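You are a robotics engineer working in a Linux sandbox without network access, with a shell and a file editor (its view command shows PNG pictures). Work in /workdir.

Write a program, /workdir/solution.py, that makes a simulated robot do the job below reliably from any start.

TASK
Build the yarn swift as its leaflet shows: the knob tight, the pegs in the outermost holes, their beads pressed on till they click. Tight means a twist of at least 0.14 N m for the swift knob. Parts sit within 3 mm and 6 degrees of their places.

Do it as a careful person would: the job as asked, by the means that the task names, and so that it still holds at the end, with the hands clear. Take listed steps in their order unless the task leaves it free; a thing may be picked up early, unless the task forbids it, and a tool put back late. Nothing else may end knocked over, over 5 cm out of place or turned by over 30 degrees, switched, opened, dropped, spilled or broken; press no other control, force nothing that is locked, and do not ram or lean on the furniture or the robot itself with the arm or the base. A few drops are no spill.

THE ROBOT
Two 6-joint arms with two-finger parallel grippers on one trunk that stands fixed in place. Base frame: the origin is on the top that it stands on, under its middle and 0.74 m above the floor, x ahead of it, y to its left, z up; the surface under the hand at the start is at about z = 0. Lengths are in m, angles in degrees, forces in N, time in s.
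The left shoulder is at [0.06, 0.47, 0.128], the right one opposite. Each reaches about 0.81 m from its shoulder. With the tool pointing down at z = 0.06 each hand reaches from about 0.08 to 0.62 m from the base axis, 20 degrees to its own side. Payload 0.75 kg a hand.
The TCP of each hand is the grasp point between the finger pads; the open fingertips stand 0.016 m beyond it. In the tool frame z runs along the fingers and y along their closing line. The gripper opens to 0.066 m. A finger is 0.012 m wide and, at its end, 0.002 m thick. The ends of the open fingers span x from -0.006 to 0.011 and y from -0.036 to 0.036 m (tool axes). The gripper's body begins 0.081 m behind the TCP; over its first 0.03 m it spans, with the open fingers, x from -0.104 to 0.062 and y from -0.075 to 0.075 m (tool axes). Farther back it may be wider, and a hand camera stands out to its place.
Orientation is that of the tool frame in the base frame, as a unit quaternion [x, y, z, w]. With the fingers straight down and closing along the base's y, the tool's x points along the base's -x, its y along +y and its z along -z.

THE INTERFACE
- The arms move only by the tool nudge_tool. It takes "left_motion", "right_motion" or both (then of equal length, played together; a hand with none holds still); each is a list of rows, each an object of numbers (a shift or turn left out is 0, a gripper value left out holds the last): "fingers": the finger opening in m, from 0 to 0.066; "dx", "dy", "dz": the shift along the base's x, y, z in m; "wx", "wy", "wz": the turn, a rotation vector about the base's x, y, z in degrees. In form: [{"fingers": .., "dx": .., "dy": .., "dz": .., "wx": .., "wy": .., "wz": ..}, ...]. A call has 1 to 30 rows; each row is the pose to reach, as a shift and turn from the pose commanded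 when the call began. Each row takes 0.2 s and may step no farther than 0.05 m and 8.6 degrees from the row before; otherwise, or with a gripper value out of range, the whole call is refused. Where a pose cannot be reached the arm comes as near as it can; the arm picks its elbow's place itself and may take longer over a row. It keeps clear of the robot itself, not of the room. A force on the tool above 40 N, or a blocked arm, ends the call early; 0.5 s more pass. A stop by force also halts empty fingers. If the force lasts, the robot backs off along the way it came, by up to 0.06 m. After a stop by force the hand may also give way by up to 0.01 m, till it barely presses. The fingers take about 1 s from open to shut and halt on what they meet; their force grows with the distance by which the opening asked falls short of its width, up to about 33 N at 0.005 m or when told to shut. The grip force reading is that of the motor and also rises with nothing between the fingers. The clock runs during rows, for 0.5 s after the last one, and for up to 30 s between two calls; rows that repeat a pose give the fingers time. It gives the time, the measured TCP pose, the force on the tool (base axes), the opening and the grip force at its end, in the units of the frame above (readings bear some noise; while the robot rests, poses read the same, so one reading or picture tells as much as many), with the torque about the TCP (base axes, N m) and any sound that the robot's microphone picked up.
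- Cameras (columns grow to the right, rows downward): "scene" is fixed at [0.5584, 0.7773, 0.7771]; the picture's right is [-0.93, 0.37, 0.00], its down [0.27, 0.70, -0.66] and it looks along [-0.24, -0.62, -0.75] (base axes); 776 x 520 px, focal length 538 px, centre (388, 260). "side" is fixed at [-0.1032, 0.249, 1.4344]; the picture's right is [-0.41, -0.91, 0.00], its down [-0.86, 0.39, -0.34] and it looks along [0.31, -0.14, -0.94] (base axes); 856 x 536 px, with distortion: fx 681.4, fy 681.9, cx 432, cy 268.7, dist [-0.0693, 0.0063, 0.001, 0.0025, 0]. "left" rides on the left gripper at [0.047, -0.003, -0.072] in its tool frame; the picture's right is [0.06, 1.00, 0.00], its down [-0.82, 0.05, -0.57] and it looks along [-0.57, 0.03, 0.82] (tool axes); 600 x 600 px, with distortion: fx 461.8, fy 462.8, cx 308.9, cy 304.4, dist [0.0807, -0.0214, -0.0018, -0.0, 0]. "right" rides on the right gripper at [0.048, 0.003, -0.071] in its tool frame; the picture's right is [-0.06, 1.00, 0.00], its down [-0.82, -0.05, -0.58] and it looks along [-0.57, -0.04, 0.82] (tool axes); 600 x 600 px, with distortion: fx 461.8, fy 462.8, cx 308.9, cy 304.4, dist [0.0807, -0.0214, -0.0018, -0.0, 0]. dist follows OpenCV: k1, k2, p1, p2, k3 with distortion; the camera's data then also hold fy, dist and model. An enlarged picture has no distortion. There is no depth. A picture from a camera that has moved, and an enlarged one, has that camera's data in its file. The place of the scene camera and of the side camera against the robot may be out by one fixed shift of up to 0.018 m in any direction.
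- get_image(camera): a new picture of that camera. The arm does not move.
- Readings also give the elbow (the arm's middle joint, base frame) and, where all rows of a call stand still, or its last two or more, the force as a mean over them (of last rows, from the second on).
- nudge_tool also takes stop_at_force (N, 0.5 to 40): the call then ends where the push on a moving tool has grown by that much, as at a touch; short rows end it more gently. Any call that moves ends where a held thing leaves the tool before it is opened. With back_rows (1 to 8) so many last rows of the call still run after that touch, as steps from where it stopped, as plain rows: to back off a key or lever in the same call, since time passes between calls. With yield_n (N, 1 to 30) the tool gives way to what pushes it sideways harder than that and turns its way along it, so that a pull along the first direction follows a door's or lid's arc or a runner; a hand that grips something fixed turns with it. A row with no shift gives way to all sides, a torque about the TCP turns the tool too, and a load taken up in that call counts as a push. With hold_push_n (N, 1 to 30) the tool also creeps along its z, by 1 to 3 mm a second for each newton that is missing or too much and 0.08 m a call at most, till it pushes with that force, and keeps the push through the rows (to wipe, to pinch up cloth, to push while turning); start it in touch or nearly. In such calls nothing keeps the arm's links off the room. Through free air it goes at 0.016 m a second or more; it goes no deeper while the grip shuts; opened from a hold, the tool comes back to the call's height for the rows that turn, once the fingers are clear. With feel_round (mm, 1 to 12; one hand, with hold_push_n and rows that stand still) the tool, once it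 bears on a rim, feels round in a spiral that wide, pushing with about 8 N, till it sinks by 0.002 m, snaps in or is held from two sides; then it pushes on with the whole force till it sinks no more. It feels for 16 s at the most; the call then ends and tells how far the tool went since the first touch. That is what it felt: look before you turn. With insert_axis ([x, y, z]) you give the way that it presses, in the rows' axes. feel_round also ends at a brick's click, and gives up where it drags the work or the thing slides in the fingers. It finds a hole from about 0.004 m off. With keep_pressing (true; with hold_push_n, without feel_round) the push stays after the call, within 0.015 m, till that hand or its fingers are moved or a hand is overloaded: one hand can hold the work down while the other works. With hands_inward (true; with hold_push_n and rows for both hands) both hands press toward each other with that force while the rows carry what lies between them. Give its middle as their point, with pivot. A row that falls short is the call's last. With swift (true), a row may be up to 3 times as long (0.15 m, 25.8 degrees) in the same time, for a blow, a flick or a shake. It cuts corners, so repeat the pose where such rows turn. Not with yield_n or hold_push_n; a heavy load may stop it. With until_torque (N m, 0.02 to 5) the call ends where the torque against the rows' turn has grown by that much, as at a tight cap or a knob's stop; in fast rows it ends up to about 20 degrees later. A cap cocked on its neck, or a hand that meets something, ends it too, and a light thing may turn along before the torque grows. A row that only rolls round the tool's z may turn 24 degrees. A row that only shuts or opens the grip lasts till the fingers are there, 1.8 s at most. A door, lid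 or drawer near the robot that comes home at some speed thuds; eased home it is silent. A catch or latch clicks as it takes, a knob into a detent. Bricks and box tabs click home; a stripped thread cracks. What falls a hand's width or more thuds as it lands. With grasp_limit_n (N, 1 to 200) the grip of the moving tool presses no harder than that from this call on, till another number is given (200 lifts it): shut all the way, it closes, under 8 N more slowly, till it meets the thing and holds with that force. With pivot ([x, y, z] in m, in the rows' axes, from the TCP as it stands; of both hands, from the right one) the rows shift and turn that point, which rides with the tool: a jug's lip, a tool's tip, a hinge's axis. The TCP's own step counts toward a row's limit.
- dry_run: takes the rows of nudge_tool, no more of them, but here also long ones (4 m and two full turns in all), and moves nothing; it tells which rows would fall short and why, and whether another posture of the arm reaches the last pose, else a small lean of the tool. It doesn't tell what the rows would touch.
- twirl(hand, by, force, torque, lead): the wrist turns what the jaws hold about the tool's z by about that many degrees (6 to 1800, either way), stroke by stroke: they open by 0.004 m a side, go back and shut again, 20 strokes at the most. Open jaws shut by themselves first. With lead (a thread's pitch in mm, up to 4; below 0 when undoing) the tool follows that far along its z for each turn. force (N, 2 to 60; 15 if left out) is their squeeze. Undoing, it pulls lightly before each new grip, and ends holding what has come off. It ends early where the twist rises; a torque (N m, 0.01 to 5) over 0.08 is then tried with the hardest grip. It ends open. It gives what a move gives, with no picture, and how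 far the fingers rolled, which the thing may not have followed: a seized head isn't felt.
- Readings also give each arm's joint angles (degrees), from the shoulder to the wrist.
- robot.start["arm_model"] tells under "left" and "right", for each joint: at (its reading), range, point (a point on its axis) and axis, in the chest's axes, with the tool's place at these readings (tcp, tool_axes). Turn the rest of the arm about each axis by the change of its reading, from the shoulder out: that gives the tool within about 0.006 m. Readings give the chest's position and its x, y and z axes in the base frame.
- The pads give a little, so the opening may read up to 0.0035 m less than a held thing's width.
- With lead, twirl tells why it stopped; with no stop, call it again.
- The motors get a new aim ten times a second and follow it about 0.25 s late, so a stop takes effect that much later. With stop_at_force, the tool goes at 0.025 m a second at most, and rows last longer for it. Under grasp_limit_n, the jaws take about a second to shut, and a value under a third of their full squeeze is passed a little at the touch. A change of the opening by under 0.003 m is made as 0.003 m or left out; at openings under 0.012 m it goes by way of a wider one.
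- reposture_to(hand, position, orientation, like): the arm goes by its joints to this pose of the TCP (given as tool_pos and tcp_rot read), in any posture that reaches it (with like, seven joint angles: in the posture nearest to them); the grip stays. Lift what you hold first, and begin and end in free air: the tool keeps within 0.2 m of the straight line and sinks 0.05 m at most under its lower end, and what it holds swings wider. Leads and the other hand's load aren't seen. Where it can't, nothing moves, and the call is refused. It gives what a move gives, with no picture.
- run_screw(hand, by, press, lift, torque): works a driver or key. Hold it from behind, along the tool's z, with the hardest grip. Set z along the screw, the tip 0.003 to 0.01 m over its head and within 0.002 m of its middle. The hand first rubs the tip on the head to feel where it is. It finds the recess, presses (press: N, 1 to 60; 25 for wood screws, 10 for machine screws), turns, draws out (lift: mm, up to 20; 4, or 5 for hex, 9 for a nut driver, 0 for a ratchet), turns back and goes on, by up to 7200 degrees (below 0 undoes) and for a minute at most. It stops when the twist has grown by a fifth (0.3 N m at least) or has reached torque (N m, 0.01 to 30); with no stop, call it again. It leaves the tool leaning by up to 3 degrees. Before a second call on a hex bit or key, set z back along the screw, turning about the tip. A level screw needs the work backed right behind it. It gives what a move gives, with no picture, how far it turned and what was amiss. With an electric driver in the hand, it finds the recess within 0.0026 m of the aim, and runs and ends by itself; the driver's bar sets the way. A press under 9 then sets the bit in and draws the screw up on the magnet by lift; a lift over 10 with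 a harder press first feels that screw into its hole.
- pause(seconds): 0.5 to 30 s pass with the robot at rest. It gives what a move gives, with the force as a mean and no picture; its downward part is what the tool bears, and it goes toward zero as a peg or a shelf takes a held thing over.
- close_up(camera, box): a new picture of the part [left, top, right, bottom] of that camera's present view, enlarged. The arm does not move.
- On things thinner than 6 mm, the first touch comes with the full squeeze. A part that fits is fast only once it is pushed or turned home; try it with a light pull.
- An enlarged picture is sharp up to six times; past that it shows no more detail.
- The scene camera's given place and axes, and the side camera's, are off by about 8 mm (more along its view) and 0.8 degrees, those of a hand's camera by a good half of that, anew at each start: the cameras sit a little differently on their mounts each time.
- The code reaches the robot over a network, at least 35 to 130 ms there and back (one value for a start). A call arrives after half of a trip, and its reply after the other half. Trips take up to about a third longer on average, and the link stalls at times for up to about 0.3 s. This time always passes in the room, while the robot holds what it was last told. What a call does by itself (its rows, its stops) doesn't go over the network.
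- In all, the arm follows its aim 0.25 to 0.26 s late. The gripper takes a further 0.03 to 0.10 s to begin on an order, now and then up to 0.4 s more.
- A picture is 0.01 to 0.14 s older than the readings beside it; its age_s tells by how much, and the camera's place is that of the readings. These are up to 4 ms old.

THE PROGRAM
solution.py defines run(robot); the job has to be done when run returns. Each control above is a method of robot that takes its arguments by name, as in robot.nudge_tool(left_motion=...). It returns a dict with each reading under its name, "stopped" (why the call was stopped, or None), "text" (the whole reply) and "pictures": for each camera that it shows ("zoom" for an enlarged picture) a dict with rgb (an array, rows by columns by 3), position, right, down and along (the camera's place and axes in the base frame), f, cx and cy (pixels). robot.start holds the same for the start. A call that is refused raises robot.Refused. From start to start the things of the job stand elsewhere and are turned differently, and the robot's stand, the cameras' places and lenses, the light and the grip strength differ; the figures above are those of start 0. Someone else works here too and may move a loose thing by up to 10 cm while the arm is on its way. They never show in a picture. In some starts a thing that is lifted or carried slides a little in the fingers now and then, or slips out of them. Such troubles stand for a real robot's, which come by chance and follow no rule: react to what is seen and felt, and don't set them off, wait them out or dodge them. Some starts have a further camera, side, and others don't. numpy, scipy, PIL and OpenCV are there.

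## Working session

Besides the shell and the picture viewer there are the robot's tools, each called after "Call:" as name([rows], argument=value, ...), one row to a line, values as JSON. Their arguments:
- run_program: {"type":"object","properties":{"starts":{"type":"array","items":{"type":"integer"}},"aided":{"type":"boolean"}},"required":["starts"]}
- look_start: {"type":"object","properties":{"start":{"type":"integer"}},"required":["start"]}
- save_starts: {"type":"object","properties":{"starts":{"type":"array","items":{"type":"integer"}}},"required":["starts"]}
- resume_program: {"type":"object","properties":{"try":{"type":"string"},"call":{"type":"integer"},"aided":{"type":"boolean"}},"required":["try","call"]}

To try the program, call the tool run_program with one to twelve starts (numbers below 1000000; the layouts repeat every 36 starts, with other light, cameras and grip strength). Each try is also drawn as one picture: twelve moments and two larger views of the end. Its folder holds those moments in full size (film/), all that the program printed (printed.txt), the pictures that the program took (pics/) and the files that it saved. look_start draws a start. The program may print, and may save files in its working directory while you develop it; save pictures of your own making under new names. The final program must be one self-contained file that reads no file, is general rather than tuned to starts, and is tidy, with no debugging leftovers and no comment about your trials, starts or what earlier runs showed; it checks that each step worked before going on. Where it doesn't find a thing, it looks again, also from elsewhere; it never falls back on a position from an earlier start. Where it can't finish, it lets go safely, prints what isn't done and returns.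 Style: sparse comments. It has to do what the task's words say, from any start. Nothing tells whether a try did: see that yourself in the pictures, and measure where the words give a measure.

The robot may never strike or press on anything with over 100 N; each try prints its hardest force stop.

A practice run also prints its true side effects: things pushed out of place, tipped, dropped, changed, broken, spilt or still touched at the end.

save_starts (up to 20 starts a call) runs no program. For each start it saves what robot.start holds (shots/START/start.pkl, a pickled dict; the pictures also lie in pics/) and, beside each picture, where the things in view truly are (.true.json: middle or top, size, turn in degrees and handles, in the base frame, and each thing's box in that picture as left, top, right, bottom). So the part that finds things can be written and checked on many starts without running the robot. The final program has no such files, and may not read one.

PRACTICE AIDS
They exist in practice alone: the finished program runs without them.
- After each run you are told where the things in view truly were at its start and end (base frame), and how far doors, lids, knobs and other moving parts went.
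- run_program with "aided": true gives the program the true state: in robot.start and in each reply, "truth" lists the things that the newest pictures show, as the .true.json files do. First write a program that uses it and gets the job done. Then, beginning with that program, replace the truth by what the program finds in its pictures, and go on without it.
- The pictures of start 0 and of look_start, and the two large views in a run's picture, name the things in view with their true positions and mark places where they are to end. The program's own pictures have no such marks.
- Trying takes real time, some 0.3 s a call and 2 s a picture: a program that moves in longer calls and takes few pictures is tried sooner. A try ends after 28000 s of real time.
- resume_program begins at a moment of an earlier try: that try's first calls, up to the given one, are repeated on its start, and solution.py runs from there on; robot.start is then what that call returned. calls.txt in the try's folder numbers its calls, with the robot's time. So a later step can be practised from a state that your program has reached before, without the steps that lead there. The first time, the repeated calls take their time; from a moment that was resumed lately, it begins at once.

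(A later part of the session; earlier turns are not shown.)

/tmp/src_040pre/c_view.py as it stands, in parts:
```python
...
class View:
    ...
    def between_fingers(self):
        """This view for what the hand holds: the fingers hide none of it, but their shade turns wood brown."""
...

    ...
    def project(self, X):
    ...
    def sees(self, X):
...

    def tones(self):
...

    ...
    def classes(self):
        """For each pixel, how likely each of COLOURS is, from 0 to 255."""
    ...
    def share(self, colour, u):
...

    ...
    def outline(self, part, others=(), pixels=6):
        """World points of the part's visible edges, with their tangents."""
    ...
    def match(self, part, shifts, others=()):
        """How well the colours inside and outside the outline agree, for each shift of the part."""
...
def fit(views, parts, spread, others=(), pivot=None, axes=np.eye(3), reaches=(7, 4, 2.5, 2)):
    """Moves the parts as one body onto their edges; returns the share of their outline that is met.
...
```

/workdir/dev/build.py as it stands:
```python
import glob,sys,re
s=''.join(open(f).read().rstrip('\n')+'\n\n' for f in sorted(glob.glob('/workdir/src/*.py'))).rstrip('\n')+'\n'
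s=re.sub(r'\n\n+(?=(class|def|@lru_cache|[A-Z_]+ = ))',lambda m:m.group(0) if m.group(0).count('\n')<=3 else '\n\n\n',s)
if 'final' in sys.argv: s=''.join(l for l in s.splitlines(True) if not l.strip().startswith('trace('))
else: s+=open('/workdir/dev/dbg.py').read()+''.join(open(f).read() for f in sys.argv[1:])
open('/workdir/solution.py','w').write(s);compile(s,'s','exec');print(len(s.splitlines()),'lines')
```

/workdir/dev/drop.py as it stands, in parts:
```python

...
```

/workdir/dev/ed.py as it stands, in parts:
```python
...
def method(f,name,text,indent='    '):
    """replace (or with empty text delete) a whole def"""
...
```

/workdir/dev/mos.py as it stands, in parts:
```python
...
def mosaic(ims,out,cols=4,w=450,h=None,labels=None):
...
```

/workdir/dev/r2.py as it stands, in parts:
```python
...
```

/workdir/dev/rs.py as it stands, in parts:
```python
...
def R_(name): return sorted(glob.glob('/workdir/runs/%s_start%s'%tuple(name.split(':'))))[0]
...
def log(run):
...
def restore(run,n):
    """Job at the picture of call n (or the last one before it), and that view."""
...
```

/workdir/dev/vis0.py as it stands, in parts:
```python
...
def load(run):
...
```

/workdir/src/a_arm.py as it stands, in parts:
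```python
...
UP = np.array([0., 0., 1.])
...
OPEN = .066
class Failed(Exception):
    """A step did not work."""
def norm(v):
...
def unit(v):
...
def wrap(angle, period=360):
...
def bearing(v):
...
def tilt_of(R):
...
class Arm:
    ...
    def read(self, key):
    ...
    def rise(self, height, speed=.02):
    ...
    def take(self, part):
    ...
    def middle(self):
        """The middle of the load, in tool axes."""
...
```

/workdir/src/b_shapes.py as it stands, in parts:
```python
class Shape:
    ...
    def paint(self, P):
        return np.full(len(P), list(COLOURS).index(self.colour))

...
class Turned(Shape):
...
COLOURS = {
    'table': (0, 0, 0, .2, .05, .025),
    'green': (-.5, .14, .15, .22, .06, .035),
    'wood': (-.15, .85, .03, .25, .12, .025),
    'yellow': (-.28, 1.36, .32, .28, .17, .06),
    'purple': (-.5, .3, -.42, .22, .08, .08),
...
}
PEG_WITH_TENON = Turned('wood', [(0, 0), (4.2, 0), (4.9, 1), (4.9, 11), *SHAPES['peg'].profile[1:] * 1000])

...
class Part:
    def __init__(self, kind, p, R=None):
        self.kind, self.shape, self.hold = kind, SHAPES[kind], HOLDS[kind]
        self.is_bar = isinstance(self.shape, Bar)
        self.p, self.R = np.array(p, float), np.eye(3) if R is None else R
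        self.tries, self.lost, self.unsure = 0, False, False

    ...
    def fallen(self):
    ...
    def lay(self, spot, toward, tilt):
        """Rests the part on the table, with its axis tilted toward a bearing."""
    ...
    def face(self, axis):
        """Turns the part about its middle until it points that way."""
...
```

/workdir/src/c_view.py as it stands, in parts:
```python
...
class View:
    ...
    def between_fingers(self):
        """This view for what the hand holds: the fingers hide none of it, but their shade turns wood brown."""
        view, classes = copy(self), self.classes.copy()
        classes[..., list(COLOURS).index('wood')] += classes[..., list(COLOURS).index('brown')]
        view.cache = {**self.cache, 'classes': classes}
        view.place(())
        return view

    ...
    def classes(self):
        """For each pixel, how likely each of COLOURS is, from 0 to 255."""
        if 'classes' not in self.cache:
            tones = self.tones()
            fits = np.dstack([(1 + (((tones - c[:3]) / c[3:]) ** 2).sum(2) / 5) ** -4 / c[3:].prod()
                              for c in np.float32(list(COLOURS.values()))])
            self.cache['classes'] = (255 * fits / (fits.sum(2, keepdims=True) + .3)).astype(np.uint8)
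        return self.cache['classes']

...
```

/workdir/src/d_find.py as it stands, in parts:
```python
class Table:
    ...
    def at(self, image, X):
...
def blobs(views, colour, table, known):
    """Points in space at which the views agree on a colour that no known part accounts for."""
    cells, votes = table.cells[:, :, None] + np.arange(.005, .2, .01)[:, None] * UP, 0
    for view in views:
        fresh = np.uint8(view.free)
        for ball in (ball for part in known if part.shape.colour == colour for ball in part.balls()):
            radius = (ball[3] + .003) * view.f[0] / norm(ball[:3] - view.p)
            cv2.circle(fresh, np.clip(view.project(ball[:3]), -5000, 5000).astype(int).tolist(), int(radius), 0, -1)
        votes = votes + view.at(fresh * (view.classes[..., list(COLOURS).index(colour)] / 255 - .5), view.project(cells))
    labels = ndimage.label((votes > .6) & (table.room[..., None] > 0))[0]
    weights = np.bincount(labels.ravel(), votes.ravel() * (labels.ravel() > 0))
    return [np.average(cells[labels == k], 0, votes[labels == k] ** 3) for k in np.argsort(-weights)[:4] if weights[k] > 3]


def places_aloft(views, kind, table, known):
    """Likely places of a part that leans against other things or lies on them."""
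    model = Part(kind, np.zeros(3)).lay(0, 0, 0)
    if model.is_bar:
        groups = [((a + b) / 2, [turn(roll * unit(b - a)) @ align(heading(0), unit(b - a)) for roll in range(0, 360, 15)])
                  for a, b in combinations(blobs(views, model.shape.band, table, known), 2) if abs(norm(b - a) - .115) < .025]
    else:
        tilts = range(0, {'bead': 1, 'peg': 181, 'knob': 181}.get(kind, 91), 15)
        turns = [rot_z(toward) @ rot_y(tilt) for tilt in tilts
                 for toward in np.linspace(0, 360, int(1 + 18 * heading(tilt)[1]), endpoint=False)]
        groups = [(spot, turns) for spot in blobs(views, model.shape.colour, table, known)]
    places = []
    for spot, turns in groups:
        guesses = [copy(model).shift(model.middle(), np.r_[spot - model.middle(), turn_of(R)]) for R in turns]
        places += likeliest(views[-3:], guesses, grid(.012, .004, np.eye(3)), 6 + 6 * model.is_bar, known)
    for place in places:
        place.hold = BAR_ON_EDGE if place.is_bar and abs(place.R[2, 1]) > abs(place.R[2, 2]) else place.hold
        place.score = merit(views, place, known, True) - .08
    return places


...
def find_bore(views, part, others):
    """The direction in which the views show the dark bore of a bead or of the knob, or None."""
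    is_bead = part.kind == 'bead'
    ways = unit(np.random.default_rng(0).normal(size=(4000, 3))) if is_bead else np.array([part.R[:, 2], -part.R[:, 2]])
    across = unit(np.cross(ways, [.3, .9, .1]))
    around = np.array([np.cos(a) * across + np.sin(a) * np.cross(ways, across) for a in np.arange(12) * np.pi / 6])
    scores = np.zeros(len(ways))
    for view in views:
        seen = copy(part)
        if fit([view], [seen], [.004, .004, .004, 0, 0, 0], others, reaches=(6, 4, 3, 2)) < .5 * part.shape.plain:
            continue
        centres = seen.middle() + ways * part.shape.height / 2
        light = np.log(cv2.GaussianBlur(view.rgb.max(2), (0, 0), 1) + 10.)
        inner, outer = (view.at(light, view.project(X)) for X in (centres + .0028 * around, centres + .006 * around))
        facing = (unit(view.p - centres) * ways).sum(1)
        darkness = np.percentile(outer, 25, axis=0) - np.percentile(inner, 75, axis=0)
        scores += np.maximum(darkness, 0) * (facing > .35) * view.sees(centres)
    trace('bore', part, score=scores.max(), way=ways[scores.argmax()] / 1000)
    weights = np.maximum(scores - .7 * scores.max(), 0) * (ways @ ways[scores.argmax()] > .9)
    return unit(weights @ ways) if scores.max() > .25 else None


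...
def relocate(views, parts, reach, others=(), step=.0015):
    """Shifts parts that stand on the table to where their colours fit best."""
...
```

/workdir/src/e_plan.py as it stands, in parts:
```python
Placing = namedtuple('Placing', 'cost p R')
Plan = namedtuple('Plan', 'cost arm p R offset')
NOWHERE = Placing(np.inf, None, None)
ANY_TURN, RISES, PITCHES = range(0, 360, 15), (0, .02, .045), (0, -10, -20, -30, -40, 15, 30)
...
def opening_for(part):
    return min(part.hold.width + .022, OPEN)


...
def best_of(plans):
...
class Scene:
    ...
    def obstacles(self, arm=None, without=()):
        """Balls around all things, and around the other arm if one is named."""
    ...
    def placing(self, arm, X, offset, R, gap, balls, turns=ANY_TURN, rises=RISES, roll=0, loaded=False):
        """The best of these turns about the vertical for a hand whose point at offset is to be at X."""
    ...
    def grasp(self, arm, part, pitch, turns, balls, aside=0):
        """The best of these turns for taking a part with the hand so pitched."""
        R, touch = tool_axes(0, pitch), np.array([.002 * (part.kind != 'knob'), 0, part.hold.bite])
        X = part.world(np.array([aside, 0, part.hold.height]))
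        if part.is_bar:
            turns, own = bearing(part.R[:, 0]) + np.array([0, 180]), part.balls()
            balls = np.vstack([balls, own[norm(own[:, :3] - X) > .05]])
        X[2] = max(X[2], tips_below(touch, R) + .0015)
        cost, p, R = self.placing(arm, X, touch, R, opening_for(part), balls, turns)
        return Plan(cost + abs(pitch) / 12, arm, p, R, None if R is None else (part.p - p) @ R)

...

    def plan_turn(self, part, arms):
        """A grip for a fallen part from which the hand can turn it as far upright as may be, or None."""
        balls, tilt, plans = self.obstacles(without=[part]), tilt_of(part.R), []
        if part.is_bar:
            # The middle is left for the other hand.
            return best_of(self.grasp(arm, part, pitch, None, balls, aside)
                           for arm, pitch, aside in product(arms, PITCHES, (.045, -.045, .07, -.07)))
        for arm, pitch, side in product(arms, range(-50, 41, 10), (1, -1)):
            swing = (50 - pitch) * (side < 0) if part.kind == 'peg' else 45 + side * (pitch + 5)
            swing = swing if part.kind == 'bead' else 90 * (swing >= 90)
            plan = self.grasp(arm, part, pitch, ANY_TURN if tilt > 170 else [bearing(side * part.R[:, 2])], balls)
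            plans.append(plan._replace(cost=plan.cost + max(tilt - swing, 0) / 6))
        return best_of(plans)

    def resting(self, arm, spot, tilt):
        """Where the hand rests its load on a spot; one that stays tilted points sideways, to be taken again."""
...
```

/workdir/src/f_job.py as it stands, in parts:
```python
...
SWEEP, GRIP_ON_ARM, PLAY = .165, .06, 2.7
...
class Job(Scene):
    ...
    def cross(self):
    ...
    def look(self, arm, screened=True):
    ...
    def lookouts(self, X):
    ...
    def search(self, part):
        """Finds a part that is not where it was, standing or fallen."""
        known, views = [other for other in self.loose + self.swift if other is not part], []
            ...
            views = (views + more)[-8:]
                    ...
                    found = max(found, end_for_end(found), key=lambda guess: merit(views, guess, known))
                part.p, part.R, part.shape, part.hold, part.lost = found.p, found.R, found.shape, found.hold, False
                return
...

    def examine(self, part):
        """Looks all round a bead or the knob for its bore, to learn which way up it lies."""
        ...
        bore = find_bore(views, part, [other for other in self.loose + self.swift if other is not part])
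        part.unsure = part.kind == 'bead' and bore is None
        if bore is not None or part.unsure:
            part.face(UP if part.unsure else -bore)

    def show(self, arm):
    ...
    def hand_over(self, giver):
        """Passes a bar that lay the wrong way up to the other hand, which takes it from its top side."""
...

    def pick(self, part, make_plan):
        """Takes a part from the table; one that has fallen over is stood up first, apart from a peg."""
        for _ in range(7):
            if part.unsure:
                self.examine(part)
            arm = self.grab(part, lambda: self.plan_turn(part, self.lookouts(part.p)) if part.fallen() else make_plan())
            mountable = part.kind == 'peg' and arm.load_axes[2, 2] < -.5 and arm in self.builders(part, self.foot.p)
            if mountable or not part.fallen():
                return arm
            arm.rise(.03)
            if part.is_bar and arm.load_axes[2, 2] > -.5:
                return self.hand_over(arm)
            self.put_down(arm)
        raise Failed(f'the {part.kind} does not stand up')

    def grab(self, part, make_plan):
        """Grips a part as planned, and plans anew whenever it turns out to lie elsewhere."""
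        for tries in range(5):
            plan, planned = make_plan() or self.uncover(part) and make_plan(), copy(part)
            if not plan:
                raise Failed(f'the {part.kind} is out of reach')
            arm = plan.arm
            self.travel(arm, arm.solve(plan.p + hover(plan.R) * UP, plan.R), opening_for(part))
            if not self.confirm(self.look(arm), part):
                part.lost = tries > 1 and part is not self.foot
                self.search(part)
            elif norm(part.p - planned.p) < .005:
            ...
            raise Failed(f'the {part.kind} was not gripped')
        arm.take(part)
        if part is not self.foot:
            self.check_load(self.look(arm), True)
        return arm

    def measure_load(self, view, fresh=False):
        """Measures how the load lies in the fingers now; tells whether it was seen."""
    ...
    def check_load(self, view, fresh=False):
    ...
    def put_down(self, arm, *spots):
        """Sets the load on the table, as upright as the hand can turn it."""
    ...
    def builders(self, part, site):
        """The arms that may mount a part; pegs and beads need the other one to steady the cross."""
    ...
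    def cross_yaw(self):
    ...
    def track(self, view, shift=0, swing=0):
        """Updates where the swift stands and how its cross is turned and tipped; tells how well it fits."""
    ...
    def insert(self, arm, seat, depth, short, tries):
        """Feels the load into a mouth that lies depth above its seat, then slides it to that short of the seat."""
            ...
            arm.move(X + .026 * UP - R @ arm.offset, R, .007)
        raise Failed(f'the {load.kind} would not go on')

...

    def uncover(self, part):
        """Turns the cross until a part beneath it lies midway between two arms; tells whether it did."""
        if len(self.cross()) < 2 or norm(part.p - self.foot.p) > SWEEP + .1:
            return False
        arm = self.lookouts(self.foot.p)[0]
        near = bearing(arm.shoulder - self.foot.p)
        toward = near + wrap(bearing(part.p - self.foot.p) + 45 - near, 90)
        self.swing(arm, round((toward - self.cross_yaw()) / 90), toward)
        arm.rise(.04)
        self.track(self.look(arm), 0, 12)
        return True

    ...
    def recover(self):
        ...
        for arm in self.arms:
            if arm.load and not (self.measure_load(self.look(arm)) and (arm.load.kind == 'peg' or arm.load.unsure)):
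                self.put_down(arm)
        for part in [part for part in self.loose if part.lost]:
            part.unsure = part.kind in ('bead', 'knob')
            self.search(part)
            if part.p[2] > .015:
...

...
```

View /workdir/view/m.png

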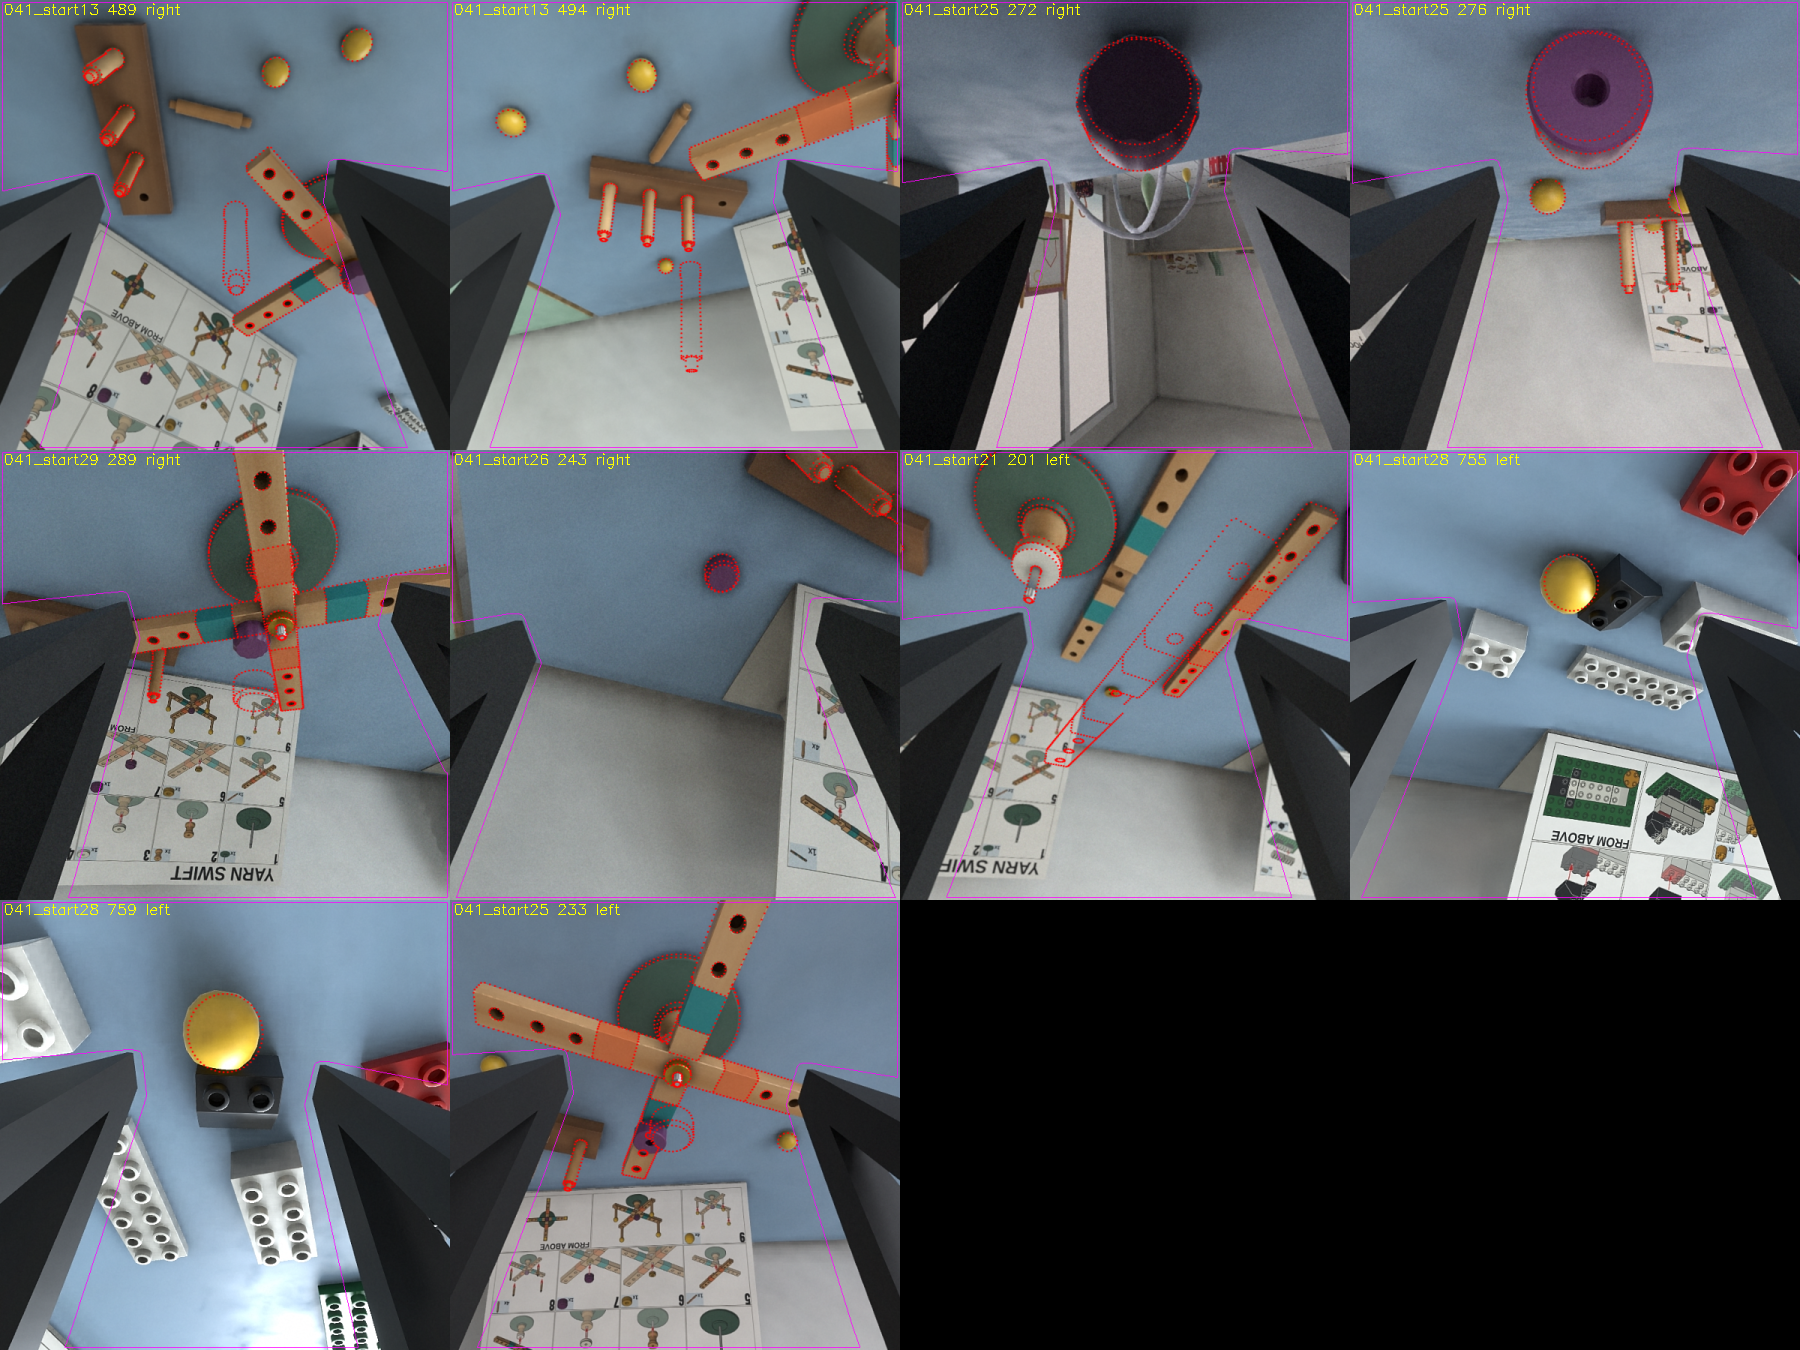

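```bash
cd /workdir/dev; cat > r3.py <<'E'
from rs import *
run=R_('041:13');L=log(run);ims=[];lab=[]
for l in L[477:700]:
    d=l[2]
    if not d['pictures']: continue
    t=[t for t in d.get('truth',[]) if t['name']=='swift peg' and t['tilt']>60]
    if not t: continue
    J,v=restore(run,d['n']);c=np.array([.2953,-.2034,.008])
    if not v.sees(c[None])[0] or len(ims)>=12: continue
    known=[p for p in J.loose+J.swift if not(p.kind=='peg' and p in J.loose and p.p[2]>.03)]
    out=[]
    for tw in (126,306):
        p=Part('peg',c).lay(c,tw,90);relocate([v],[p],.004,known)
        met=fit([v],[p],[.004,.004,0,0,0,3],known,p.middle(),reaches=(6,4,3,2));out.append((met,v.match(p,np.zeros((1,3)),known)[0],v.between_fingers().match(p,np.zeros((1,3)),known)[0]))
    u=v.project(p.middle());print(v.n,'dist %.2f'%norm(c-v.p),np.round(out,2).tolist(),{k:round(float(v.share(k,u)),2) for k in ('wood','brown','orange')},v.at(v.tones(),u).round(2))
    u=u.astype(int);im=np.pad(v.rgb[:,:,::-1],((80,80),(80,80),(0,0)))[u[1]:u[1]+160,u[0]:u[0]+160];ims.append(cv2.resize(im,(450,450),interpolation=cv2.INTER_CUBIC));lab.append(str(v.n))
mosaic(ims[:4],'/workdir/view/m.png',4,450,450,lab[:4])
E
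OMP_NUM_THREADS=1 python3 r3.py
```

```text
486 dist 0.49 [[0.5, 0.36, 0.64], [0.7, 0.34, 0.62]] {'wood': 0.47, 'brown': 0.44, 'orange': 0.02} [-1.08  0.97  0.07]
489 dist 0.40 [[0.61, 0.28, 0.93], [1.0, 0.29, 0.99]] {'wood': 0.53, 'brown': 0.46, 'orange': 0.0} [-0.47  0.97  0.03]
491 dist 0.38 [[0.55, 0.08, 0.78], [0.74, 0.1, 0.85]] {'wood': 0.24, 'brown': 0.76, 'orange': 0.0} [-0.53  0.91  0.02]
494 dist 0.40 [[0.57, 0.47, 0.93], [0.78, 0.44, 0.95]] {'wood': 0.84, 'brown': 0.16, 'orange': 0.0} [-0.33  0.95  0.03]
496 dist 0.45 [[0.79, 0.32, 0.75], [0.92, 0.33, 0.99]] {'wood': 0.78, 'brown': 0.21, 'orange': 0.0} [-0.32  0.93  0.02]
498 dist 0.44 [[0.72, 0.29, 0.82], [1.0, 0.34, 0.99]] {'wood': 0.5, 'brown': 0.49, 'orange': 0.0} [-0.42  0.96  0.02]
502 dist 0.40 [[0.66, 0.36, 0.9], [1.0, 0.39, 0.99]] {'wood': 0.65, 'brown': 0.34, 'orange': 0.0} [-0.39  0.94  0.02]
509 dist 0.70 [[0.65, 0.35, 0.97], [0.71, 0.28, 0.97]] {'wood': 0.85, 'brown': 0.14, 'orange': 0.0} [-0.31  0.93  0.03]
511 dist 0.61 [[0.73, 0.38, 0.96], [0.74, 0.29, 0.92]] {'wood': 0.75, 'brown': 0.24, 'orange': 0.0} [-0.34  0.99  0.02]
513 dist 0.63 [[0.68, 0.34, 0.67], [0.66, 0.37, 0.74]] {'wood': 0.43, 'brown': 0.56, 'orange': 0.0} [-0.38  0.92  0.01]
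518 dist 0.35 [[0.63, 0.44, 0.92], [0.84, 0.46, 0.96]] {'wood': 0.78, 'brown': 0.21, 'orange': 0.0} [-0.36  0.96  0.03]
521 dist 0.43 [[0.7, 0.47, 0.93], [0.84, 0.43, 0.96]] {'wood': 0.77, 'brown': 0.22, 'orange': 0.0} [-0.32  0.92  0.02]
```

View /workdir/view/m.png

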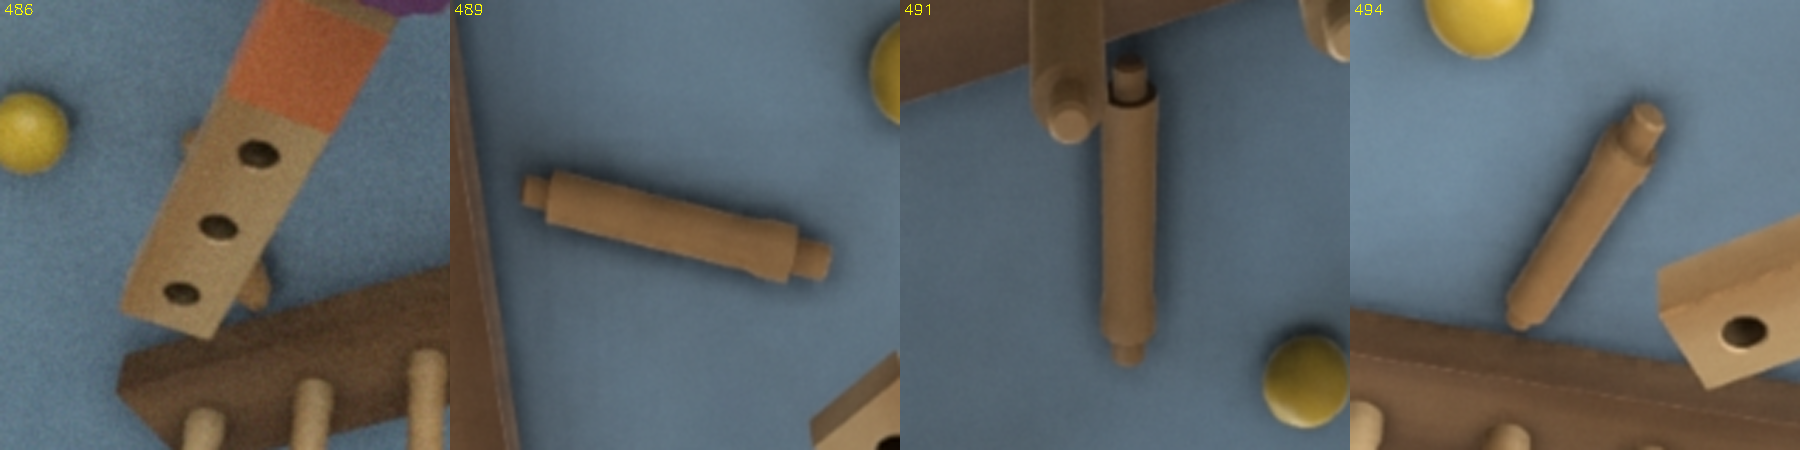

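```bash
cd /workdir; cat > /tmp/e6.py <<'E'
import sys,re; sys.path.insert(0,'dev'); from ed import *
for f in (B,C,D):
    s=open(f).read();open(f,'w').write(s.replace('list(COLOURS).index(','CLASSES.index('))
sub(B,"}\n\nSHAPES","}\nCLASSES = [*COLOURS, 'shaded wood']\n\nSHAPES")
sub(B,"PEG_WITH_TENON = Turned('wood'","PEG_WITH_TENON = Turned('shaded wood'")
sub(B,"self.tries, self.lost, self.unsure = 0, False, False","self.tries, self.cramped, self.lost, self.unsure = 0, 0, False, False")
sub(C,'''        classes[..., CLASSES.index('wood')] += classes[..., CLASSES.index('brown')]
        view.cache = {**self.cache, 'classes': classes}
''','''        classes[..., CLASSES.index('wood')] = classes[..., CLASSES.index('shaded wood')]
        view.cache, view.screens = {**self.cache, 'classes': classes}, ()
''')
sub(C,"the fingers hide none of it, but their shade turns wood brown.","nothing hides it, but it is in the fingers' shade.")
sub(C,"each of COLOURS","each of CLASSES")
sub(C,'''            self.cache['classes'] = (255 * fits / (fits.sum(2, keepdims=True) + .3)).astype(np.uint8)
''','''            shares = 255 * fits / (fits.sum(2, keepdims=True) + .3)
            shaded = shares[..., CLASSES.index('wood')] + shares[..., CLASSES.index('brown')]
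            self.cache['classes'] = np.dstack([shares, shaded]).astype(np.uint8)
''')
sub(D,"if part.shape.colour == colour for","if part.shape.colour in colour for")
method(D,'merit','''
def merit(views, part, others=(), lean=None):
    """Fits a part, on the table unless a lean is allowed; tells from 0 to 1 how well its edges and colours agree."""
    views = [view for view in views if len(view.outline(part, others)[0]) >= 8]
    if not views:
        return 0
    if lean is None:
        swing = 3 * (part.is_bar or part.fallen() and part.kind != 'bead')
        edges = fit(views, [part], [.004, .004, 0, 0, 0, swing], others, part.middle(), reaches=(6, 4, 3, 2)[not swing:])
    else:
        edges = fit(views, [part], [.005] * 3 + [lean] * 3, others, part.middle(), reaches=(12, 9, 6, 4, 3, 2))
    colours = sorted(view.match(part, np.zeros((1, 3)), others)[0] for view in views)
    return edges * max(np.mean(colours[len(colours) // 2:]), 0)
''',indent='')
sub(D,'''        place.score = merit(views, place, known, True) - .08
    return places''','''        place.score = merit(views, place, known, 6 * (kind != 'bead')) - .08
    level = [copy(place).face(UP) for place in sorted(places, key=lambda place: -place.score)[:2] if not place.is_bar]
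    for place in level:
        place.score = merit(views, place, known, 0) - .03
    return places + level''')
sub(D,'''        scores += np.maximum(darkness, 0) * (facing > .35) * view.sees(centres)''','''        scores += (np.maximum(darkness, 0) - .15) * (facing > .35) * view.sees(centres)''')
sub(D,'''    weights = np.maximum(scores - .7 * scores.max(), 0) * (ways @ ways[scores.argmax()] > .9)
    return unit(weights @ ways) if scores.max() > .25 else None''','''    if not is_bead:
        return ways[scores.argmax()]
    weights = np.maximum(scores - .7 * scores.max(), 0) * (ways @ ways[scores.argmax()] > .9)
    return unit(weights @ ways) if scores.max() > .2 else None''')
sub(D,"np.array([part.R[:, 2], -part.R[:, 2]])","np.array([-part.R[:, 2], part.R[:, 2]])")
sub(D,'"""The direction in which the views show the dark bore of a bead or of the knob, or None."""','"""The direction of the dark bore of the knob or of a bead; None if the views do not show a bead\'s."""')
# planning
sub(E,"Plan = namedtuple('Plan', 'cost arm p R offset')","Plan = namedtuple('Plan', 'cost arm p R offset direct')")
sub(E,"return min(part.hold.width + .022, OPEN)","return min(part.hold.width + (.022, .012, .012, .009)[part.cramped], OPEN)")
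sub(E,"cost, p, R = self.placing(arm, X, touch, R, opening_for(part), balls, turns)","cost, p, R = self.placing(arm, X, touch, R, opening_for(part), balls - [0, 0, 0, .005 * (part.cramped > 2)], turns)")
sub(E,"None if R is None else (part.p - p) @ R)","None if R is None else (part.p - p) @ R, True)")
method(E,'plan_turn','''
    def plan_turn(self, part, arms):
        """Any grip on a part, best one from which the hand can turn it as far upright as may be; or None."""
        balls, tilt, plans = self.obstacles(without=[part]), tilt_of(part.R), []
        if part.is_bar:
            # The middle is left for the other hand.
            plans = [self.grasp(arm, part, pitch, None, balls, aside)
                     for arm, pitch, aside in product(arms, PITCHES, (.045, -.045, .07, -.07))]
        for arm, pitch, side in product(arms * (not part.is_bar), range(-50, 41, 10), (1, -1)):
            swing = (50 - pitch) * (side < 0) if part.kind == 'peg' else 45 + side * (pitch + 5)
            swing = swing if part.kind == 'bead' else 90 * (swing >= 90)
            plan = self.grasp(arm, part, pitch, [bearing(side * part.R[:, 2])] if 20 < tilt < 160 else ANY_TURN, balls)
            plans.append(plan._replace(cost=plan.cost + max(tilt - swing, 0) / 6))
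        return best_of(plan._replace(direct=False) for plan in plans)
''')
# job
sub(F,'''                part.p, part.R, part.shape, part.hold, part.lost =''','''                part.unsure |= part.kind in ('bead', 'knob') and (part.lost or part.fallen() or found.fallen())
                part.p, part.R, part.shape, part.hold, part.lost =''')
sub(F,'''            part.unsure = part.kind in ('bead', 'knob')
            self.search(part)''','''            self.search(part)''')
sub(F,'''        part.unsure = part.kind == 'bead' and bore is None
        if bore is not None or part.unsure:
            part.face(UP if part.unsure else -bore)
''','''        part.unsure = bore is None
        part.face(UP if part.unsure else -bore)
''')
method(F,'pick','''
    def pick(self, part, make_plan):
        """Takes a part as planned; one that has fallen over or lies awkwardly is first set down anew."""
        for _ in range(7):
            plan = self.grab(part, make_plan)
            arm, upright = plan.arm, plan.arm.load_axes[2, 2] < -.5
            if plan.direct or part.kind == 'peg' and upright and arm in self.builders(part, self.foot.p):
                return arm
            arm.rise(.03)
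            if part.is_bar and not upright:
                return self.hand_over(arm)
            self.put_down(arm)
        raise Failed(f'the {part.kind} does not stand up')

    def plan_grab(self, part, make_plan):
        """The plan asked for, else any grip; where there is none, with less room and with the cross turned."""
        for cramped in range(4):
            part.cramped = cramped
            if cramped == 2:
                self.uncover(part)
            plan = not part.fallen() and make_plan() or part is not self.foot and self.plan_turn(part, self.lookouts(part.p))
            if plan:
                return plan
        raise Failed(f'the {part.kind} is out of reach')
''')
sub(F,'''        """Grips a part as planned, and plans anew whenever it turns out to lie elsewhere."""
        for tries in range(5):
            plan, planned = make_plan() or self.uncover(part) and make_plan(), copy(part)
            if not plan:
                raise Failed(f'the {part.kind} is out of reach')
            arm = plan.arm
''','''        """Grips a part, and plans anew whenever it turns out to lie elsewhere; returns the plan."""
        for tries in range(5):
            if part.unsure:
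                self.examine(part)
            plan = self.plan_grab(part, make_plan)
            arm, planned = plan.arm, copy(part)
''')
sub(F,'''            self.check_load(self.look(arm), True)
        return arm''','''            self.check_load(self.look(arm), True)
        return plan''')
sub(F,'''        arm.take(part)
        if part is not self.foot:''','''        arm.take(part)
        part.cramped = 0
        if part is not self.foot:''')
method(F,'uncover','''
    def uncover(self, part):
        """Turns the cross until a part beneath it lies midway between two arms."""
        if len(self.cross()) > 1 and norm(part.p - self.foot.p) < SWEEP + .1 and part.p[2] < .05:
            arm = self.lookouts(self.foot.p)[0]
            near = bearing(arm.shoulder - self.foot.p)
            toward = near + wrap(bearing(part.p - self.foot.p) + 45 - near, 90)
            self.swing(arm, round((toward - self.cross_yaw()) / 90), toward)
            arm.rise(.04)
            self.track(self.look(arm), 0, 12)
''')
sub(F,'''        raise Failed(f'the {load.kind} would not go on')''','''        load.unsure = load.kind == 'knob'
        raise Failed(f'the {load.kind} would not go on')''')
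sub(F,'''            if arm.load and not (self.measure_load(self.look(arm)) and (arm.load.kind == 'peg' or arm.load.unsure)):
                self.put_down(arm)''','''            keep = arm.load and (arm.load.kind == 'peg' or arm.load.kind == 'bead' and arm.load.unsure)
            if arm.load and not (self.measure_load(self.look(arm)) and keep):
                self.put_down(arm)''')
E
python3 /tmp/e6.py; python3 dev/build.py dev/drop.py; cd dev; export OMP_NUM_THREADS=1; python3 r2.py 041:13 peg 489 491 494;  python3 r2.py 041:29 knob 285 287 289; grep -n "^47[0-9] " ../runs/041_start30/trace.txt | cut -c1-190; grep "^2[23][0-9] \|^24[0-4] " ../runs/041_start26/trace.txt | cut -c1-150
```

```text
2436 lines
[([0.291, -0.206, 0.008], -151.0, 91), ([0.384, -0.228, 0.054], -130.0, 0), ([0.352, -0.267, 0.054], -130.0, 0), ([0.32, -0.305, 0.054], -130.0, 0)]
9.5 s 15.0 s
A [ 0.2949 -0.2032  0.008 ] tilt 90 yaw 126 score 0.49
B [ 0.295  -0.2034  0.0079] tilt 90 yaw -54 score 0.71
B [ 0.2951 -0.2036  0.0084] tilt 89 yaw -55 score 0.65
B [ 0.2957 -0.2029  0.0052] tilt 95 yaw -53 score 0.61
B [ 0.2949 -0.2034  0.0095] tilt 94 yaw 125 score 0.35
B [ 0.2905 -0.2027  0.019 ] tilt 66 yaw -63 score 0.27
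[([0.263, -0.005, 0.107], 124.0, 0)]
1.1 s 3.4 s
A [0.2866 0.0391 0.0168] tilt 90 yaw 12 score 0.35
B [ 0.263  -0.0033  0.1065] tilt 0 yaw -11 score 0.70
B [ 0.263  -0.0033  0.1065] tilt 0 yaw -17 score 0.69
B [ 0.2632 -0.0025  0.1049] tilt 119 yaw 73 score 0.62
B [ 0.2631 -0.0024  0.1044] tilt 125 yaw 79 score 0.59
B [ 0.263  -0.0032  0.1043] tilt 171 yaw -77 score 0.58
190:472 806s confirm peg [457.0,-4.0,9.0] err[6.0,-7.0,-0.5] tilt0/0.0 score=0.60 both=[0.6]
191:474 809s over peg [457.0,-4.0,9.0] r g36.0 F[-6.9,-7.1,1.8] cost92.2 pitch30 miss=[0.6,-0.7,-1.1]
192:476 810s load peg [455.3,1.1,7.7] err[6.3,-1.7,-1.8] tilt2/1.3 r g12.7 F[-12.7,-11.3,0.5] off[15.8,-1.9,37.0] met=0.34 moved=[-4.0,0.6,3.7]
193:476 810s FAILED the peg is not seen in the fingers tb=
226 337s track foot [242.9,18.6,0.0] err[2.9,1.6,0.0] tilt0/0.0 yaw-20.5 tilt0.8 (159,0) met=0.96
233 354s found scores=[]
243 367s found collar [262.7,-26.6,13.2] err[2.9,1.7,-0.3] tilt9/8.8 scores=[29.5,37.6,43.6,71.4,42.7,32.4]
```

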